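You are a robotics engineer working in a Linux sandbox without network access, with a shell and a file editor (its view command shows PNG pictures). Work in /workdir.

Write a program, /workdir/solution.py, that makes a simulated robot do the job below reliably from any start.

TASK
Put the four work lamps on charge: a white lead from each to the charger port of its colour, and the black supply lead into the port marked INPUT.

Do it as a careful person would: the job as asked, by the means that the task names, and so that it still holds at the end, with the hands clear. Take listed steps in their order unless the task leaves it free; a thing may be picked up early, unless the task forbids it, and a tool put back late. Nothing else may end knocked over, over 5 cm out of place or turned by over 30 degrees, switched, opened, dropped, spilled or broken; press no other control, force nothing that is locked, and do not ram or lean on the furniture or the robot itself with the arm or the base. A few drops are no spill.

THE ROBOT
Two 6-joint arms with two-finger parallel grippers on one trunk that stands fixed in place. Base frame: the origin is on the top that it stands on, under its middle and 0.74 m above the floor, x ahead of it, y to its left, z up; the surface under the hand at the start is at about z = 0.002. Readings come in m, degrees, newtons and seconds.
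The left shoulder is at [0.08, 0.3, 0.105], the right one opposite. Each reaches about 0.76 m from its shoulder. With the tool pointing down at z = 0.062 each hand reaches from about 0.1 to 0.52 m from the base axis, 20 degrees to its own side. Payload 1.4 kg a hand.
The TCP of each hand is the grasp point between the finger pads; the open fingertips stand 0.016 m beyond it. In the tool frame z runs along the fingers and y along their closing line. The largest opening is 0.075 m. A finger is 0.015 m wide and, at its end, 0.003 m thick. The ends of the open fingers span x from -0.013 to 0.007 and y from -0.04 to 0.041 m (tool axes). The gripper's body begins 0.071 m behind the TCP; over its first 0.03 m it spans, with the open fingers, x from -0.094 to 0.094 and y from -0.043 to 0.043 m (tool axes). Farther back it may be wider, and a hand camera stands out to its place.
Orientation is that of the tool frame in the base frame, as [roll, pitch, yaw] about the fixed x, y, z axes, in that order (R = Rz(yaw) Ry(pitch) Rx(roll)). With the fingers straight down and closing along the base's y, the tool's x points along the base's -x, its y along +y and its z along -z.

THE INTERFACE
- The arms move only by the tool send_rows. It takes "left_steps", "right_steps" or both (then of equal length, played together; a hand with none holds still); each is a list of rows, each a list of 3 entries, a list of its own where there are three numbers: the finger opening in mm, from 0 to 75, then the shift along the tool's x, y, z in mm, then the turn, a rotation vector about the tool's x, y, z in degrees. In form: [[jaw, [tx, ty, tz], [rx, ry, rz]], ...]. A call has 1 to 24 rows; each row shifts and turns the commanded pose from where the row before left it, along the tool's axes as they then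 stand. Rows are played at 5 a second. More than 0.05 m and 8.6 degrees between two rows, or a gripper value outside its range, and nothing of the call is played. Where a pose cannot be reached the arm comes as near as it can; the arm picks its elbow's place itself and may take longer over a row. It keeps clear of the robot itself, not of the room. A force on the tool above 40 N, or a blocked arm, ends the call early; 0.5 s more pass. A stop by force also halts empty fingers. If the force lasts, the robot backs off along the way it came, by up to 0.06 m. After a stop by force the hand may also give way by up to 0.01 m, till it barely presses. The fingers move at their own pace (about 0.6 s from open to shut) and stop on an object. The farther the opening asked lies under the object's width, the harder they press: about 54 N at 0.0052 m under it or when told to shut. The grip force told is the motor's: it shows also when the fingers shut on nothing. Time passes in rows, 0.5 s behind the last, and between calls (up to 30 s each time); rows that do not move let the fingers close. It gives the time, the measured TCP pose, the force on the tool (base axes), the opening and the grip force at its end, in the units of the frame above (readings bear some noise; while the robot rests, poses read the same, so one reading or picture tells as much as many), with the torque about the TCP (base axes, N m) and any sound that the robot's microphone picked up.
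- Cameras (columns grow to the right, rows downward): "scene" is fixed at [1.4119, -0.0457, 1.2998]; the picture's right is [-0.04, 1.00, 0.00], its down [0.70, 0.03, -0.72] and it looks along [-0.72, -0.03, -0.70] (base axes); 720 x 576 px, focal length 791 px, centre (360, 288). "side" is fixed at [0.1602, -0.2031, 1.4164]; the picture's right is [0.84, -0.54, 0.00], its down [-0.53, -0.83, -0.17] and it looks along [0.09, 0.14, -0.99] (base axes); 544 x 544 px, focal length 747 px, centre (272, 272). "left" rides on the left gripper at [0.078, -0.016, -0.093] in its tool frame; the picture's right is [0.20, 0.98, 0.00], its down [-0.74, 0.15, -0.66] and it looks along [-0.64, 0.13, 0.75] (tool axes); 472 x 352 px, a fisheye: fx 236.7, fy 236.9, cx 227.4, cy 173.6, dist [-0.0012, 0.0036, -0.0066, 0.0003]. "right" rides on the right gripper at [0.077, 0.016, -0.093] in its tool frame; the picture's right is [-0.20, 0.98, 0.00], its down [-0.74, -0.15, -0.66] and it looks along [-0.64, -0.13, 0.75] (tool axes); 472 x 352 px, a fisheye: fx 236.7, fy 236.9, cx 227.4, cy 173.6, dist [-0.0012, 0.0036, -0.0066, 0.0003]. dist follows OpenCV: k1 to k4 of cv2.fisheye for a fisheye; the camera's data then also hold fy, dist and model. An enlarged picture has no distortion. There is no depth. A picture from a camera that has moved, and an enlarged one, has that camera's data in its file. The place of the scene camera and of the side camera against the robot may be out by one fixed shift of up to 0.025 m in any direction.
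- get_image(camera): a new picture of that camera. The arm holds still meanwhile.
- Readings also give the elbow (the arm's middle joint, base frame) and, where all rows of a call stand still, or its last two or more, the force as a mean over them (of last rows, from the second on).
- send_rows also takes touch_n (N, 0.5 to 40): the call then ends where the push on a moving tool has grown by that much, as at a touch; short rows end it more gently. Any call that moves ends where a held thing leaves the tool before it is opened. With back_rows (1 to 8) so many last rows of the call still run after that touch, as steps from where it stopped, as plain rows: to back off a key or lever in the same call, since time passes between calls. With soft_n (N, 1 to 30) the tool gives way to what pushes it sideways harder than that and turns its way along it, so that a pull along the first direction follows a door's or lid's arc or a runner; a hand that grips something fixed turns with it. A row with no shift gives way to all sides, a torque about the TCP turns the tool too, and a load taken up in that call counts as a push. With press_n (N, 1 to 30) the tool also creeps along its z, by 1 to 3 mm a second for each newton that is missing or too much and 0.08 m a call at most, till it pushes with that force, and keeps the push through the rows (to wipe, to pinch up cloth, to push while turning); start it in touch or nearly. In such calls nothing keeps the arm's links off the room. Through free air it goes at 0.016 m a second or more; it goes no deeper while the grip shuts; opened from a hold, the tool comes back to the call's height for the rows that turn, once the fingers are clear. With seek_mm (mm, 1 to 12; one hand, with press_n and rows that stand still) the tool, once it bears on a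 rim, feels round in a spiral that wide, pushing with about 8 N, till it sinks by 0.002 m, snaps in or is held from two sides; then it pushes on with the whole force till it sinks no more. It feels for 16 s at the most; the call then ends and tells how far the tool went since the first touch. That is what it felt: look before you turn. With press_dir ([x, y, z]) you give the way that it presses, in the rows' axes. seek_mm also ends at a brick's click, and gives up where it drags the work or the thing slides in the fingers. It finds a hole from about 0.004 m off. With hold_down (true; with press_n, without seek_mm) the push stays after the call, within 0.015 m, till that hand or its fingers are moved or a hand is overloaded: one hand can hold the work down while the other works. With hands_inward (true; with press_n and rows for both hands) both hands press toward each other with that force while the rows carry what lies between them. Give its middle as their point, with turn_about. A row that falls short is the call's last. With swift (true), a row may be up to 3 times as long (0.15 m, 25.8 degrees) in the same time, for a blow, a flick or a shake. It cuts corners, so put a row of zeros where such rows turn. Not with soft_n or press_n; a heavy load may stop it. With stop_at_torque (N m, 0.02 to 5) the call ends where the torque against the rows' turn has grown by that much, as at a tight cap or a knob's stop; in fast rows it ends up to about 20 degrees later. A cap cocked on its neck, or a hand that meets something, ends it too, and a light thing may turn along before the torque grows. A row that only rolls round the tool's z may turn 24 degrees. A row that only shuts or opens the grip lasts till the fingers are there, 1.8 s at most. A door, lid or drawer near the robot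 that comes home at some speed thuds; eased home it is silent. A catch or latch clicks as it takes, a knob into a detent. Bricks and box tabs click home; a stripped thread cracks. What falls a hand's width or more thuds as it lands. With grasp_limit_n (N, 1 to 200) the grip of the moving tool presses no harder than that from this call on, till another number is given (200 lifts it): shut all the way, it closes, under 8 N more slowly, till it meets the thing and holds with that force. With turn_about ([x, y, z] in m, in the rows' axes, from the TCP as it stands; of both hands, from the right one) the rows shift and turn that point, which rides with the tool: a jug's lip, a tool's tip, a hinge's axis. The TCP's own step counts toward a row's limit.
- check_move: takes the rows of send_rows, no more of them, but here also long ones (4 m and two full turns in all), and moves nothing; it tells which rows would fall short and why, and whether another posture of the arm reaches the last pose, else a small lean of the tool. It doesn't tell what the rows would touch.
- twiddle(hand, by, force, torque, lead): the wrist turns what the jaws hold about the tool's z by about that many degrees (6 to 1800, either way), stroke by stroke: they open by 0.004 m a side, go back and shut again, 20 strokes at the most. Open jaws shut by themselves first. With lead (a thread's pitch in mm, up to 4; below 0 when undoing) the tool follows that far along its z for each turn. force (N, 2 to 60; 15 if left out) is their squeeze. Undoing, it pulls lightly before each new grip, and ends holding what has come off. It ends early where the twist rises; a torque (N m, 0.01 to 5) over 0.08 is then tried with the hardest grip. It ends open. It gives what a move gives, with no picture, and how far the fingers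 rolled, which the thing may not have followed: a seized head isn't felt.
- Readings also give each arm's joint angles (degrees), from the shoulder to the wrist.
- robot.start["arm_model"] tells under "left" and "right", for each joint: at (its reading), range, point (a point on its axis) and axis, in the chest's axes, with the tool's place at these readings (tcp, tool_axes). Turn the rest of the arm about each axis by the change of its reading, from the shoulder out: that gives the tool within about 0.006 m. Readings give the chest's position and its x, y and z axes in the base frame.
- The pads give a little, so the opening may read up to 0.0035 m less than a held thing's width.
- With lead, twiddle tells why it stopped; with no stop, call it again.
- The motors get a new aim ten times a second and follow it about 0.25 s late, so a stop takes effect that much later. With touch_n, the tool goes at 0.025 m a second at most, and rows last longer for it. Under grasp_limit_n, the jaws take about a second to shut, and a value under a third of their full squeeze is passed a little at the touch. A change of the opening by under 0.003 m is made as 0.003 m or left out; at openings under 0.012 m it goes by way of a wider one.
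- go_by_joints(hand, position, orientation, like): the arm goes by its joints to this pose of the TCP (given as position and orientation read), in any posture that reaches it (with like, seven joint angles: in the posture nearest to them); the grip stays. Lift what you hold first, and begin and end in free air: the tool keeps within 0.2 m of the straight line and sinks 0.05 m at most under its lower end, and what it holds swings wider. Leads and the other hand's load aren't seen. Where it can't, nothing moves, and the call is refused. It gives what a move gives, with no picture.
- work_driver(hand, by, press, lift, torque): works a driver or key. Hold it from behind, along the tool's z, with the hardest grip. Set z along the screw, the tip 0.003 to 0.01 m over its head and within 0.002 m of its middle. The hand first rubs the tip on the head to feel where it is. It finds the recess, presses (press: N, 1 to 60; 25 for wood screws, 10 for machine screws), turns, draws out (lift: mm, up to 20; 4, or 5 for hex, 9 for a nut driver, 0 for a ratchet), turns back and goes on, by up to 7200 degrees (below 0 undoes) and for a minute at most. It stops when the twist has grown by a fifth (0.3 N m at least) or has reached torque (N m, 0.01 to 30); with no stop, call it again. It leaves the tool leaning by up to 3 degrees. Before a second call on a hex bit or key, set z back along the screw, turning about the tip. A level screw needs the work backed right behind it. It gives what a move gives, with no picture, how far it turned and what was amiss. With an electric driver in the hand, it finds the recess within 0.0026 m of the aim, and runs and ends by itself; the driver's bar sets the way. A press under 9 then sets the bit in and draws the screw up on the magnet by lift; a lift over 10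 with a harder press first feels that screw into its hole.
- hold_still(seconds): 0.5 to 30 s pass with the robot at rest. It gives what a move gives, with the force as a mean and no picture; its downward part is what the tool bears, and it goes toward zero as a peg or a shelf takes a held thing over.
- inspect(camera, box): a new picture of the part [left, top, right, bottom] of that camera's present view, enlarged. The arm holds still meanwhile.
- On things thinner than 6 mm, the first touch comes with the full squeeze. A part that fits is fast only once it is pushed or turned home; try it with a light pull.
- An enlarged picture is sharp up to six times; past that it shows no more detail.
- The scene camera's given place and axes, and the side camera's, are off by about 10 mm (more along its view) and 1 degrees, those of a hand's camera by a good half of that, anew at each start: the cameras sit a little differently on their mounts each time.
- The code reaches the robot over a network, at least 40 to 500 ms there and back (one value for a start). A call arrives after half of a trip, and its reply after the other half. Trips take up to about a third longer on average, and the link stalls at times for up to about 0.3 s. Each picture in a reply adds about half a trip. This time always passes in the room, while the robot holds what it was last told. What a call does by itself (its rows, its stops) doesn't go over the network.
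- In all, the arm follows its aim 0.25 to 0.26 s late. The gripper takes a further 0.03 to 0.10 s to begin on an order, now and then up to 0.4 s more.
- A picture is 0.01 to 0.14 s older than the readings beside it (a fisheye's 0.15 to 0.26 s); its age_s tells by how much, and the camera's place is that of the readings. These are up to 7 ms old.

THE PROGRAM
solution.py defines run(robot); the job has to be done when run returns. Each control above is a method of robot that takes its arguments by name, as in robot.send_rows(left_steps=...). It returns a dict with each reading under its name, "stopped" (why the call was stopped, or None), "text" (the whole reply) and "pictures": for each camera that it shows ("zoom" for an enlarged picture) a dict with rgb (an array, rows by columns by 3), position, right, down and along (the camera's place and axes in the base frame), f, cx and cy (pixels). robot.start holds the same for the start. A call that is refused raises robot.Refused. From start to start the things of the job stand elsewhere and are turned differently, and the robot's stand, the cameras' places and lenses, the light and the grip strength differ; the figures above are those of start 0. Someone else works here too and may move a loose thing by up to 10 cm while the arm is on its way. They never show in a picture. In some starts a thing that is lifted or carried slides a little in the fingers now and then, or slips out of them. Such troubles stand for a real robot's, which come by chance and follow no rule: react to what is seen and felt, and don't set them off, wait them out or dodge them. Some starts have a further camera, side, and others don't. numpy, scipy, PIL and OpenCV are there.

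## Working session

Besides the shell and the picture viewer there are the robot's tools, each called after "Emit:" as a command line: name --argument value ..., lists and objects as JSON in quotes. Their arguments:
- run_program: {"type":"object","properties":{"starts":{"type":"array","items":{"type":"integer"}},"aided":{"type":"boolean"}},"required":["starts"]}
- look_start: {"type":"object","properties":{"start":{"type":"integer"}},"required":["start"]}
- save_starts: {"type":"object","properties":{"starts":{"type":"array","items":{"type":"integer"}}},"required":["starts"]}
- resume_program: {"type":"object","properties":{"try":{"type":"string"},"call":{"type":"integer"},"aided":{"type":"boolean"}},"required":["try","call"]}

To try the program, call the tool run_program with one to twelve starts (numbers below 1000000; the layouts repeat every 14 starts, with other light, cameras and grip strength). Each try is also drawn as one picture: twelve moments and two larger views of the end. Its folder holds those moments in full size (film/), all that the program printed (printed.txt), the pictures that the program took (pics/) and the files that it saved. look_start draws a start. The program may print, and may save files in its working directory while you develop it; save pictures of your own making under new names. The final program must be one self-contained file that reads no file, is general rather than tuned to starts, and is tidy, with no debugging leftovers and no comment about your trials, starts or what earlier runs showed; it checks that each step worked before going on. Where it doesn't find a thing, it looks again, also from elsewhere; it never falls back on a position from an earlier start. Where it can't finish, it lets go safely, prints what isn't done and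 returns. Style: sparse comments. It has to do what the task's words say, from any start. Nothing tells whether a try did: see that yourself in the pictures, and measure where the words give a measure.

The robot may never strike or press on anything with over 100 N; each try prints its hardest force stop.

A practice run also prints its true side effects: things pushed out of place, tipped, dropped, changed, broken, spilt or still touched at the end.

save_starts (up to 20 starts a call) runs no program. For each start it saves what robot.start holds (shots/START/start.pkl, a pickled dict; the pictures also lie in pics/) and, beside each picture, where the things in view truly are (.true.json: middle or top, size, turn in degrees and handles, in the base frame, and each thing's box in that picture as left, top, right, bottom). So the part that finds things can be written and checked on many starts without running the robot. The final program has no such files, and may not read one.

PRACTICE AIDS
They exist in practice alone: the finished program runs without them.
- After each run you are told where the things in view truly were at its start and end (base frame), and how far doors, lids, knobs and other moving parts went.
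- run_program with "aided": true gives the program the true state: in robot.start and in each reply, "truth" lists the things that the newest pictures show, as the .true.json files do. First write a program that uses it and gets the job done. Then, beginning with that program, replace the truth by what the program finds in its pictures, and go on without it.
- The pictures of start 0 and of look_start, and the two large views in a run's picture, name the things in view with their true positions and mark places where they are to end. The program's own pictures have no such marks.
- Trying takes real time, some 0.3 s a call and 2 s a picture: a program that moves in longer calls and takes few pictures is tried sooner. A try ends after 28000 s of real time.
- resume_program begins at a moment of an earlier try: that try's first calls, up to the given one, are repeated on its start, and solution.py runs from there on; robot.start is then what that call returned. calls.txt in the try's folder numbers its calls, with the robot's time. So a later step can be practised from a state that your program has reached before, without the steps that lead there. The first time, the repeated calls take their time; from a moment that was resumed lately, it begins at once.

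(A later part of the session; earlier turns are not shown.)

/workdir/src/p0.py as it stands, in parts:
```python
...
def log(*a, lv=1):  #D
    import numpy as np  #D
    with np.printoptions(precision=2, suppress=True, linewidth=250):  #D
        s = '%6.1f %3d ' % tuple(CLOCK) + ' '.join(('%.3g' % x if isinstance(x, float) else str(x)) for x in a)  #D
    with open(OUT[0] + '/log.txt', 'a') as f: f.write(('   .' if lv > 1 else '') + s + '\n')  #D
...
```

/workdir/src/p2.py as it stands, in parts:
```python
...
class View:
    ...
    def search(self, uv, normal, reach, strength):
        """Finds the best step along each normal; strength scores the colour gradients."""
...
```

```bash
cd /workdir && cat > t53.py <<'E'
import glob,re,sys
rows=[]
for r in sorted(sum((glob.glob(f'/workdir/runs/{x}_start*') for x in sys.argv[1:]),[])):
    L=open(r+'/log.txt').read().splitlines(); name=''; seq=[]; out={}
    for l in L:
        if 'SERVE' in l: name=l.split('SERVE')[1].strip()
        m=re.search(r' push (\d+) \[(.*?)\] \[(.*?)\]',l)
        if m: seq.append((int(m[1]),any(float(x) for x in m[2].split()),float(m[3].split()[0])))
        if ' seated ' in l and seq:
            name=' '.join(l.split()[3:-2])
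            out.setdefault(name,[]).append('%d%s>%.1f'%(max(s[0] for s in seq),'w%d'%sum(s[1] for s in seq) if any(s[1] for s in seq) else '',float(l.split()[-2]))); seq=[]
    print(r[-11:],' | '.join('%s %s'%(k.replace(' lamp','L').replace(' port','P')[:1]+k.replace(' lamp','L').replace(' port','P')[-1],','.join(v)) for k,v in sorted(out.items(),key=lambda kv:kv[0][-1])))
E
python t53.py 025 026
```

```text
025_start28 IT 17w1>8.6 | yL 16w1>9.4 | rL 17w1>9.3 | gL 14>9.5 | bL 17w1>9.6 | yP 17>5.2,26w1>9.2 | rP 11>9.3 | gP 14>9.3 | bP 17>9.1
025_start29 IT 17w1>8.5 | gL 17w1>9.6 | yL 14w1>9.5 | rL 17w1>9.4 | bL 17w1>9.6 | gP 17>9.4 | yP 14>9.2 | rP 17>9.2 | bP 17>9.3
025_start32 IT 20w1>8.7 | rL 17w1>9.4 | bL 17w1>9.2 | gL 14>9.5 | yP 17w2>9.3 | rP 16>4.2,18>8.9 | gP 14>9.3 | bP 20>9.4
025_start34 IT 17w1>8.3 | yL 16w2>9.4 | rL 14>9.4 | gL 14>9.6 | bL 17w1>9.6 | yP 14>9.3 | rP 14>9.2 | gP 14>9.2 | bP 17>5.4,20>9.1
025_start36 IT 17w1>8.6 | yL 14w1>9.2 | rL 17w1>9.2 | gL 17w1>9.2 | bL 17w2>9.3 | yP 17>4.5,26w1>9.3 | rP 17>9.4 | gP 20>9.3 | bP 14>9.2
025_start39 IT 14>8.7 | yL 17w1>9.6 | gL 17w1>9.4 | rL 17w1>9.5 | bL 14>9.7 | yP 14>9.3 | gP 14>9.1 | rP 14>9.2 | bP 14>9.2
025_start40 IT 17w1>8.9 | yL 16w1>9.2 | gL 11>9.7 | bL 17w1>9.3 | rL 14>9.3 | yP 17>4.3,23w1>9.1 | bP 17>4.3,23>9.1 | rP 11>9.3
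025_start41 IT 20w1>9.0 | yL 17w4>8.6 | gL 17w1>9.1 | rL 14>9.5 | bL 11>9.8 | yP 14>9.3 | gP 20>9.4 | rP 20>9.3 | bP 14>9.3
026_start32 IT 17w2>8.3 | yL 16w2>9.2 | rL 17w1>9.5 | bL 17w2>9.6 | gL 14>9.7 | yP 17>9.3 | rP 16>4.1,18w3>5.8,18w3>7.2,18w1>9.1 | gP 14>9.4 | bP 23>9.4
026_start40 IT 17w1>8.7 | yL 16w1>9.1 | gL 11>9.7 | rL 14>9.3 | yP 17>4.2,23>8.9 | gP 20>9.4 | rP 17>9.3
026_start45 IT 14>8.7 | gL 17w1>9.5 | yL 16w2>8.3 | rL 17w1>9.3 | bL 17w1>9.6 | gP 17>4.7,20>9.2 | yP 17>5.0,26w1>9.0 | rP 14>9.3 | bP 14>9.2
026_start54 IT 17w2>8.7 | yL 16w1>9.4 | gL 17w1>9.5 | bL 17w1>9.2 | rL 14>9.4 | yP 14>9.2 | gP 14>9.2 | bP 14>9.0 | rP 14>9.4
```

```bash
cd /workdir && wc -l src/*.py && cat src/p9.py
```

```text
   44 src/p0.py
  114 src/p1.py
  196 src/p2.py
   55 src/p3.py
  252 src/p4.py
  137 src/p5.py
   77 src/p6.py
  259 src/p7.py
  260 src/p8.py
  517 src/p9.py
 1911 total
# ---------------------------------------------------------------- the job

TWISTS = [(-0.33, 0, 0), (0, 0, 0), (0.33, 0, 0), (0, 0, 0)]
ROCKS = [(0, 0, 0.04), (0, 0, -0.04), (0, 0.04, 0), (0, -0.04, 0), (0.04, 0, 0), (-0.04, 0, 0), (0, 0, 0)]
HOME_DEPTH, SEATED_DEPTH, FIRM_DEPTH = 8.7, 7.6, 2.8
BEHIND = shift(7.2 * MM, 0, TIP_Z - 12 * MM) @ pitched(-0.06) @ shift(28 * MM) @ HELD


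class Job(Table):
    def __init__(self, robot):
        super().__init__(robot)
        self.refused, self.held, self.grasp = robot.Refused, None, None
        self.trouble, self.doubtful = None, []

    # ---- lamps: each has to stand against a rail, within a lead's length of its port

    def slot(self, lamp):
        """Where a lamp belongs: the lamps on a rail stand in the order of their ports."""
        side = self.side_of(lamp.pose)
        sign, (front, inner) = 1 if side == "left" else -1, self.rails[side]
        row = [other for other in self.lamps.values() if self.side_of(other.pose) == side]
        row.sort(key=lambda other: sign * self.charger.colours.index(other.colour))
        return np.array([front + 0.035, inner + sign * (0.042 + 0.1 * row.index(lamp))])

    def in_row(self, lamp):
        dx, dy = lamp.pose[:2, 3] - self.slot(lamp)
        outward = dy if self.side_of(lamp.pose) == "left" else -dy
        return -0.015 < dx < 0.05 and -0.04 < outward < 0.03 and abs(heading(lamp.pose)) < 0.6

    def still_backed(self, lamp):
        return (lamp.backed is not None and dist(lamp.pose[:2, 3], lamp.backed[:2, 3]) < 0.014
                and abs(heading(lamp.pose) - heading(lamp.backed)) < 0.12)

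    def settle(self, lamp):
        for _ in range(5):
            arm = self.visit(lamp)
            if self.still_backed(lamp) or (self.socket(lamp).plug and self.in_row(lamp)):
                return
            if self.in_row(lamp):
                self.square(arm, lamp)
            elif not self.clear(self.slot(lamp)):
                self.carry(arm, lamp)
        raise Stuck(f"the {lamp.colour} lamp would not stand against its rail")

    def square(self, arm, lamp):
        """Pushes a lamp back against its rail with the two open fingers."""
        x, y = apply(lamp.pose, (35 * MM, 0, 0))[:2]
        stop = self.slot(lamp)[0] + 0.035
        start = x + 0.022 + 0.032 * abs(np.sin(heading(lamp.pose)))

        def at(x, z=0.033):
            return down_at(x, y, z) @ pitched(0.14)

        arm.jaw = 56
        arm.travel(at(start))
        arm.move(at(stop - 0.014), step=0.006, free=False)
        log("pushed", arm.pose[:3, 3] / MM, arm.force)  #D
        arm.move(at(stop + 0.025), at(stop + 0.03, SAFE_Z), step=0.02, free=False)
        lamp.pose = shift(stop - 0.035, y, TOP_Z)
        self.visit(lamp)
        if abs(lamp.pose[0, 3] + 0.035 - stop) < 0.012 and abs(heading(lamp.pose)) < 0.15:
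            lamp.backed = lamp.pose

    def clear(self, slot):
        """Takes plugs out of a lamp's place; tells whether there were any."""
        inside = [plug for plug in self.loose() if (np.abs(plug.place - slot - (0.01, 0)) < (0.065, 0.056)).all()]
        for plug in sorted(inside, key=lambda plug: -abs(plug.place[1] - self.charger.pose[1, 3])):
            self.shove(plug, plug.place + (0.11, 0))
        return bool(inside)

    def free_grip(self, arm, lamp):
        """How far off its middle a lamp has to be gripped for the arm to stay clear of the robot's body."""
        for play, aside in itertools.product((5 * MM, 0), (0, 0.013, -0.013, 0.024)):
            grip = self.lamp_grip(arm, lamp.pose, aside)
            poses = [grip @ shift(x * play, y * play, play) for x, y in ((1, 0), (0, 1), (-1, 0), (0, -1))]
            if arm.allows([arm.joints(pose)[0] for pose in poses]):
                return aside
        raise Stuck(f"the {lamp.colour} lamp is out of reach")

    def carry(self, arm, lamp):
        goal = self.slot(lamp) + (0.012, 0)
        for other in self.lamps.values():
            dx, dy = goal - other.pose[:2, 3]
            if other is not lamp and abs(dx) < 0.08 and abs(dy) < 0.1:
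                if abs(dy) < 0.07:
                    raise Stuck(f"the {other.colour} lamp is in the way")
                goal[1] += np.sign(dy) * (0.1 - abs(dy))
        aside = self.free_grip(arm, lamp)
        arm.jaw = 75
        arm.travel(shift(z=0.04) @ self.lamp_grip(arm, lamp.pose, aside))
        for attempt in range(4):
            self.sight(arm, lamp, trim=True)
            grip = self.lamp_grip(arm, lamp.pose, aside)
            log("over lamp", aside, S6(offset(grip, arm.pose)))  #D
            if attempt and abs(offset(grip, arm.pose)[4]) < 1.2 * MM:
                break
            arm.move(shift(z=0.023) @ grip, step=0.01)
        arm.move(grip, step=0.006, free=False)
        self.sight(arm, lamp)
        hold = inv(arm.pose) @ lamp.pose
        log("astride", S6(offset(self.lamp_grip(arm, lamp.pose, aside), arm.pose)), hold[:3, 3] / MM, arm.force)  #D
        if hold[2, 3] > 6 * MM:
            raise Stuck("the fingers did not get round the lamp")
        arm.grip(0)
        if not 0.062 < arm.gap < 0.074:
            raise Stuck("the lamp is not in the fingers")
        self.held, self.grasp, lamp.backed = lamp, hold, None
        target = shift(*goal, TOP_Z) @ inv(hold)
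        arm.move(shift(z=0.068) @ arm.pose, shift(z=0.068) @ target, step=0.02, free=False)
        lamp.pose = arm.pose @ hold
        self.sight(arm, lamp)
        log("carried", P3(lamp.pose), S6(offset(hold, inv(arm.pose) @ lamp.pose)), arm.force, arm.gap)  #D
        target = shift(*goal, TOP_Z) @ inv(lamp.pose) @ arm.pose
        arm.move(shift(z=0.04) @ target, step=0.01)
        arm.move(shift(z=0.008) @ target, shift(z=-0.003) @ target, step=0.008, free=False)
        lamp.pose = shift(*goal, TOP_Z)
        arm.grip(75)
        self.held = None
        arm.move(shift(z=0.04) @ arm.pose, step=0.01, free=False)

    # ---- taking plugs

    @staticmethod
    def plug_grip(plug, height=0.0):
        """The fingers lean with a plug whose tail is lifted."""
        middle = plug.pose @ shift(-GRIP_BACK)
        lean = pitched(np.clip(-np.arcsin(middle[2, 0]), -0.1, 0.22))
        return level(middle, middle[2, 3] + height) @ lean @ shift(GRIP_BACK) @ inv(usual_hold(plug.kind))

    def any_grip(self, arm, plug, height=0.0):
        """A grip that the arm reaches: upright if it can, else leaning or from the other side."""
        grip = self.plug_grip(plug, height)
        for pose in (grip, grip @ frame(yawed(np.pi), (6 * MM, 0, 0))):
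            pose = arm.leant(pose)
            if pose is not None:
                return pose
        raise Stuck("a plug lies out of reach")

    def hover(self, arm, plug):
        """Brings the open fingers just over a plug, and measures it from there."""
        arm.jaw = SHAPES[plug.kind].width / MM + 11
        arm.travel(self.any_grip(arm, plug, 0.02))
        for attempt in range(4):
            view = arm.look(patch(plug.pose, (-40, 18), (-17, 17)))
            for solid in self.solids():
                view.hide(solid)
            pose, share = fit_close(view, plug)
            log("hover", S6(offset(np.eye(4), inv(arm.pose) @ pose @ HELD)), pose[2, 3] / MM, share, np.degrees(-pose[2, 0]))  #D
            if share < 0.5:
                if attempt:
                    raise Stuck("a plug cannot be made out")
                return
            plug.pose = pose
            if abs(offset(self.any_grip(arm, plug), arm.pose)[4]) < 2.5 * MM:
                return
            arm.move(self.any_grip(arm, plug, 0.016), step=0.01)

    def pick(self, arm, plug):
        """Lifts a plug. The fingers narrow above the height of a cord, so as to pinch none that lies beside it."""
        self.refind(arm, plug)
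        self.hover(arm, plug)
        grip = self.any_grip(arm, plug)
        for _ in range(3):
            arm.move(shift(z=6.5 * MM) @ grip, step=0.008)
            log("snug", (arm.pose[:3, 3] - grip[:3, 3]) / MM)  #D
            if abs(arm.pose[2, 3] - grip[2, 3] - 6.5 * MM) < 1.5 * MM:
                break
        arm.grip(SHAPES[plug.kind].width / MM + 1.2)
        arm.move(shift(z=-5 * MM) @ grip, step=0.008, free=False)
        arm.grip(0)
        log("gap", arm.gap / MM, arm.force, (arm.pose[:3, 3] - grip[:3, 3]) / MM)  #D
        if arm.gap < 0.0055:
            raise Stuck("the fingers missed a plug")
        self.held, self.grasp = plug, inv(shift(z=arm.pose[2, 3] - grip[2, 3]) @ grip) @ plug.pose
        arm.move(shift(z=0.012) @ arm.pose, self.any_grip(arm, plug, 0.055), step=0.012, free=False)

    def hold_of(self, arm, guess, droop=0.33):
        """Measures how the plug sits in the fingers; None unless it sits well enough to be pushed in."""
        kind = self.held.kind
        if arm.gap < 0.004:
            raise Stuck("a plug slipped out")
        view = arm.look(patch(arm.pose @ guess, (-20, 18), (-14, 14)))
        for solid in self.solids():
            view.hide(solid[4:])
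        hold, share = fit_held(view, arm.mount, kind, guess, 0.003)
        off = offset(usual_hold(kind) @ shift(-GRIP_BACK), hold @ shift(-GRIP_BACK))
        log("hold", kind, S6(off), share, arm.gap / MM)  #D
        good = (share > 0.6 and abs(arm.gap + 1.5 * MM - SHAPES[kind].width) < 1.5 * MM
                and abs(off[3]) < 6 * MM and -2.8 * MM < off[5] < 8 * MM and -0.14 < off[1] < droop)
        return hold if good else None

    def lay(self, arm, taker, near, lane=(0, 0)):
        """Puts the held plug on a bare spot near a place, off a lane of y, where the taker can pick it up well."""
        plug = self.held
        low, high = self.rails["right"][1] - 0.2, self.rails["left"][1] + 0.2
        places = np.stack(np.meshgrid(np.arange(0.31, 0.385, 0.01), np.arange(low, high, 0.01)), -1).reshape(-1, 2)
        places = places[(places[:, 1] <= lane[0]) | (places[:, 1] >= lane[1])]
        for user in {arm, taker}:
            places = places[dist(places, user.points[0, :2]) < 0.415]
        near = places[np.argmin(dist(places, near))]
        places = places[dist(places, near) < 0.06]
        arm.travel(down_at(near[0] + 0.035, near[1], 0.1))
        view = arm.look(patch(shift(*near), (-90, 70), (-90, 90)))
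        cost = 3 * clutter(view, places) + 2 * dist(places, near)
        place = places[np.argmin(cost)]
        log("lay", near / MM, place / MM, cost.min())  #D
        middle = shift(*place, TABLE_Z + SHAPES[plug.kind].height / 2)
        for turn in sorted(np.linspace(-np.pi, np.pi, 21), key=abs):
            plug.pose = middle @ frame(yawed(np.pi + turn)) @ shift(GRIP_BACK)
            pose = plug.pose @ inv(self.grasp)
            if arm.reaches(pose, 0.004):
                break
        arm.travel(shift(z=0.015) @ pose)
        arm.move(pose, step=0.008, free=False)
        arm.grip(SHAPES[plug.kind].width / MM + 11)
        self.held = None
        arm.rise()

    def nearest_arm(self, plug):
        return min(self.arms.values(), key=lambda arm: dist(arm.points[0, :2], plug.place))

    def shove(self, plug, near, lane=(0, 0)):
        """Moves a plug out of the way."""
        arm = self.use(self.nearest_arm(plug).side)
        self.pick(arm, plug)
        self.lay(arm, arm, near, lane)

    def fetch(self, arm, plug):
        """Gets a plug well into this arm's fingers, by way of the other arm or a second grip if need be."""
        for droop in (0.14, 0.2, 0.3, 0.3):
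            taker = self.use((arm if arm.reaches(self.plug_grip(plug)) else self.nearest_arm(plug)).side)
            self.pick(taker, plug)
            upright = (np.abs(offset(usual_hold(plug.kind), self.grasp)[:3]) < (0.1, droop, 0.1)).all()
            hold = self.hold_of(arm, self.grasp, droop) if taker is arm and upright else None
            if hold is not None:
                return hold
            self.lay(taker, arm, plug.place)
        raise Stuck("a plug could not be gripped well")

    # ---- plugging in

    def tip(self, arm, port, hold):
        """Looks at the port; gives the held tip's depth in it and its miss sideways and upward, in mm."""
        self.sight(arm, port.holder, port.y or 0)
        off = offset(port.pose, arm.pose @ hold @ shift(SHAPES[port.kind].reach))
        log("tip", S6(off), "F", arm.force, "site", port.holder.pose[:3, 3] / MM, np.degrees(logr(port.holder.pose[:3, :3])), lv=2)  #D
        return off[3:] / MM

    def line_up(self, arm, port, hold, bias):
        """Brings the tip just in front of the hole; gives the hold as it is there."""
        hold = self.hold_of(arm, hold)
        if hold is None:
            raise Stuck("a plug shifted in the fingers")
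        for depth in (-14, -6):
            self.tip(arm, port, hold)
            arm.move(port.plug_at(depth, *bias) @ inv(hold), step=0.006)
        for _ in range(5):
            tip = self.tip(arm, port, hold)
            if tip[0] > -3.5 and dist(tip[1:], bias) < 0.75:
                break
            arm.move(port.plug_at(-2, *bias) @ inv(hold), step=0.006)
        log("lined up", tip)  #D
        return hold

    def insert(self, arm, port, hold):
        miss = arm.travel(down_at(port.pose[0, 3] + 0.05, port.pose[1, 3], SAFE_Z))
        self.sight(arm, port.holder, port.y or 0, trim=True)
        if port.y is None and not self.still_backed(port.holder):
            raise Stuck("the lamp has been moved")
        ready = port.plug_at(-24) @ inv(hold)
        if min(miss, arm.move(shift(0.002, z=0.02) @ ready, ready)) > 0.012:
            raise Stuck("a cord holds the plug back")
        for bias in ((0, 0), (0, 0.8), (0, -0.8)):
            hold = self.line_up(arm, port, hold, bias)
            arm.move(port.plug_at(7, *bias) @ inv(hold), step=0.004, free=False)
            if self.press(arm, port, hold):
                return self.let_go(arm, port)
            arm.move(port.plug_at(-24) @ inv(hold), step=0.008, free=False)
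        raise Stuck("a plug did not find its hole")

    @staticmethod
    def push(arm, port, hold, tip, force, turn):
        """One push, with as much of the force and of the turn as the arm can give there; gives that force or 0."""
        pivot = port.plug_at(tip[0] + 1, *(tip[1:] if tip[0] > 1.2 else (0, 0))) @ shift(7 * MM)
        forces = (force, force - 3) if turn.any() else np.arange(force, 2, -1.5)
        for part, force in itertools.product((1, 0.5) if turn.any() else (0,), forces):
            plug = pivot @ frame(rotv(part * turn)) @ shift(-7 * MM)
            if arm.bear(plug @ inv(hold), force * port.pose[:3, 0], plug[:3, 3]):
                return force
        return 0

    def press(self, arm, port, hold):
        """Pushes ever harder, twisting or rocking a tight plug, until it is home; tells whether it went in at all."""
        wiggles = itertools.cycle(ROCKS if port.kind == "flat" else TWISTS)
        force, tight, settled, snapped = 5 if self.held else 8, False, 0, False
        tip = self.tip(arm, port, hold)
        for _ in range(24):
            turn = np.array(next(wiggles) if tight and not settled else (0, 0, 0), float)
            given = self.push(arm, port, hold, tip, force, turn)
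            if not given and turn.any():
                continue
            tight |= given < force
            force = force if turn.any() else given
            snapped |= "snap" in arm.heard
            before, tip = tip[0], self.tip(arm, port, hold)
            log("push", "%.0f" % given, turn, tip, arm.force)  #D
            if not given or (force >= 11 and tip[0] < 1.2):
                break
            if snapped or tip[0] > HOME_DEPTH:
                settled += 1
                if not turn.any() and (snapped and tip[0] > HOME_DEPTH or settled > 2):
                    break
            if tip[0] - before < (0.5 if tight else 1.6):
                force = min(force + 3, given + 4.5, 32)
                tight |= force > (14 if port.kind != "flat" else 17 if self.held else 23)
                if tight and not settled and port.kind == "flat" and self.held and tip[0] > FIRM_DEPTH + 0.7:
                    break
        arm.relax()
        arm.adrift = True
        return snapped or tip[0] > 2

    def let_go(self, arm, port):
        port.plug, self.held = self.held, None
        port.plug.pose = port.plug_at(HOME_DEPTH)
        arm.grip(SHAPES[port.kind].width / MM + 8)
        arm.move(shift(z=0.025) @ arm.pose, step=0.008, free=False)

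    def depth_in(self, arm, port):
        """How deep a plug sits in the port, in mm, or None if there is none."""
        arm.jaw = 70
        yaw = np.clip(wrap(heading(port.pose) - np.pi), -1.0, 1.0)
        for back, aside in ((0.045, 0), (0.06, 0.015), (0.035, -0.015)):
            arm.travel(down_at(*apply(port.pose, (-back, aside, 0))[:2], SAFE_Z, yaw))
            self.sight(arm, port.holder, port.y or 0, trim=True)
            view = arm.look(patch(port.pose, (-48, 12), (-22, 22)))
            depth, share = fit_seated(view, port.pose, port.kind)
            log("seated", port.name, depth, share)  #D
            if share > 0.5 and (depth > SEATED_DEPTH or aside):
                return depth
        return None

    def descend(self, arm, port, depth, hold):
        for height in (28, 21, 0):
            self.sight(arm, port.holder, port.y or 0)
            arm.move(port.plug_at(depth, 0, height) @ inv(hold), step=0.006, free=height > 0)

    def push_again(self, arm, port, depth):
        arm.jaw = SHAPES[port.kind].width / MM + 10
        self.descend(arm, port, depth, usual_hold(port.kind))
        arm.grip(0)
        self.sight(arm, port.holder, port.y or 0)
        self.held, self.grasp, port.plug = port.plug, inv(arm.pose) @ port.plug_at(depth), None
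        self.press(arm, port, self.grasp)
        self.let_go(arm, port)

    def push_from_behind(self, arm, port, depth):
        """A gripped flat plug can jam; pushed by its back, with the fingers astride the cord, it does not."""
        arm.jaw = 16
        self.descend(arm, port, depth - 4, BEHIND)
        arm.grip(8)
        self.sight(arm, port.holder, port.y)
        arm.move(port.plug_at(depth - 0.5) @ inv(BEHIND), step=0.006, free=False)
        self.press(arm, port, BEHIND)
        arm.move(shift(0.005) @ arm.pose, step=0.008, free=False)
        arm.grip(14)

    def check(self, port):
        """Looks whether a plug is home, and pushes it again if it is not; tells whether it was."""
        arm = self.visit(port.holder) if port.y is None else self.use(self.arm_for(port).side)
        depth = self.depth_in(arm, port)
        if depth is None:
            port.plug.pose, port.plug = level(port.plug_at(-40), TABLE_Z + 5 * MM), None
            return False
        if depth < SEATED_DEPTH:
            push = self.push_from_behind if port.kind == "flat" and depth > FIRM_DEPTH else self.push_again
            push(arm, port, depth)
        return depth >= SEATED_DEPTH

    def plug_for(self, port):
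        """The lamps get the leads in the order in which both lie along the table."""
        plugs = [plug for plug in self.loose() if plug.kind == port.kind]
        if port.lamp:
            plugs = [plug for plug in plugs if plug is self.socket(port.lamp).plug.mate]
        elif port.kind == "round":
            taken = [p for p in self.ports if p.lamp and p.plug]
            plugs = ([p.plug.mate for p in taken if p.lamp is port.holder]
                     or [plug for plug in plugs if plug.mate and all(p.plug is not plug.mate for p in taken)])
            plugs.sort(key=lambda plug: plug.place[1])
            empty = [p for p in self.ports if p.kind == "round" and not p.plug]
            if len(plugs) == len(empty):
                return plugs[sorted(empty, key=lambda p: p.pose[1, 3]).index(port)]
        return min(plugs, key=lambda plug: dist(plug.place, port.pose[:2, 3]), default=None)

    def lane(self, port):
        """The range of y over which the cord will lie once the port is filled."""
        ends = [port.pose[1, 3], (self.socket(port.lamp) if port.lamp else port).pose[1, 3]]
        return min(ends) - 0.034, max(ends) + 0.034

    def in_the_way(self, port):
        """Plugs that would end under this port's cord, where the fingers would catch it with them."""
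        low, high = self.lane(port)
        own = self.plug_for(port)
        return [plug for plug in self.loose() if plug is not own and low < plug.place[1] < high]

    def arm_for(self, port, plug=None):
        if port.y is None:
            return self.arms[self.side_of(port.holder.pose)]
        tool = level(port.pose, port.pose[2, 3]) @ inv(usual_hold(port.kind))
        able = [arm for arm in self.arms.values() if arm.reaches(shift(0.02) @ tool, 0.025)]
        if not able:
            raise Stuck("the port is out of reach")
        return min(able, key=lambda arm: dist(arm.points[0], tool[:3, 3])
                   + (plug is not None and not arm.reaches(self.plug_grip(plug))))

    def serve(self, port):
        log("SERVE", port.name)  #D
        if port.kind != "black":
            self.settle(port.lamp or port.holder)
        plug = self.plug_for(port)
        if plug is None:
            self.stale = True
            raise Stuck("its plug was not found")
        for other in self.in_the_way(port) if port.failures < 3 else []:
            low, high = self.lane(port)
            toward = other.mate.place[1] if other.mate not in (plug, None) else self.charger.pose[1, 3]
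            y = high + 0.025 if toward > (low + high) / 2 else low - 0.025
            self.shove(other, (0.31, y), (low - 0.012, high + 0.012))
        arm = self.arm_for(port, plug)
        self.insert(arm, port, self.fetch(arm, plug))
        self.confirm(port)

    def confirm(self, port):
        for _ in range(4):
            if self.check(port):
                return
            if not port.plug:
                break
        raise Stuck("a plug is not home")

    # ---- the whole

    def put_down(self):
        arm, held = self.busy, self.held
        arm.relax()
        if isinstance(held, Plug):
            origin, held.pose = held.place, level(arm.pose @ self.grasp, TABLE_Z + 5 * MM)
            if arm.gap > 0.004:
                if arm.pose[0, 3] < self.charger.pose[0, 3] + 0.06 and 0.025 < arm.pose[2, 3] < 0.06:
                    arm.move(shift(0.022) @ arm.pose, step=0.008, free=False)
                self.lay(arm, arm, origin)
        elif held:
            held.pose = level(arm.pose @ self.grasp, TOP_Z)
            if arm.gap > 0.05:
                arm.move(shift(z=-0.003) @ held.pose @ inv(self.grasp), step=0.008, free=False)
        self.withdraw()

    def withdraw(self):
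        self.held = None
        self.busy.grip(min(75, self.busy.gap / MM + 10))
        self.busy.rise()

    def attempt(self, step, *args):
        """Tells whether a step came through; if not, the hand is left empty and in free air."""
        for tries, task in enumerate((lambda: step(*args), self.put_down, self.put_down, self.withdraw)):
            try:
                task()
                return tries == 0
            except (Stuck, self.refused) as trouble:
                log("TROUBLE", step.__name__, trouble, "/".join(f.name for f in traceback.extract_tb(trouble.__traceback__)[2:]))  #D
                self.trouble = trouble
        return False

    def survey(self):
        for side in self.arms:
            self.use(side).calibrate()
        self.find_the_charger()
        self.find_the_lamps()
        self.ports = [Port("INPUT", "black", self.charger, 0)]
        middle = self.charger.pose[1, 3]
        for lamp in sorted(self.lamps.values(), key=lambda l: (l.pose[1, 3] > middle, abs(self.slot(l)[1] - middle))):
            y = LABELS[self.charger.colours.index(lamp.colour)]
            self.ports += [Port(f"{lamp.colour} lamp", "round", lamp),
                           Port(f"{lamp.colour} port", "flat", self.charger, y, lamp)]

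    def fill(self):
        """Serves the ports, first those whose cords will cover no loose plug."""
        while True:
            ready = [port for port in self.ports if not port.plug and port.failures < 6
                     and (port.lamp is None or self.socket(port.lamp).plug)]
            if not ready:
                return
            self.attempt(self.loose)
            port = min(ready, key=lambda port: (port.failures > 2, bool(self.in_the_way(port))))
            port.failures += not self.attempt(self.serve, port)

    def work(self):
        self.survey()
        middle = self.charger.pose[1, 3]
        for lamp in sorted(self.lamps.values(), key=lambda l: (not self.in_row(l), -abs(self.slot(l)[1] - middle))):
            self.attempt(self.settle, lamp)
        for _ in range(3):
            self.fill()
            filled = sorted((port for port in self.ports if port.plug), key=lambda port: -port.pose[1, 3])
            self.doubtful = [port for port in filled if not self.attempt(self.confirm, port)]
            if not self.doubtful:
                break


def run(robot):
    robot = Tape(robot)  #D
    job = Job(robot)
    job.attempt(job.work)
    job.attempt(job.busy.travel, job.busy.park)
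    undone = [port.name for port in job.ports if not port.plug or port in job.doubtful]
    log("END", undone)  #D
    if undone or not job.ports:
        print(f"Not plugged in: {', '.join(undone) or 'anything'} (last trouble: {job.trouble})")
```

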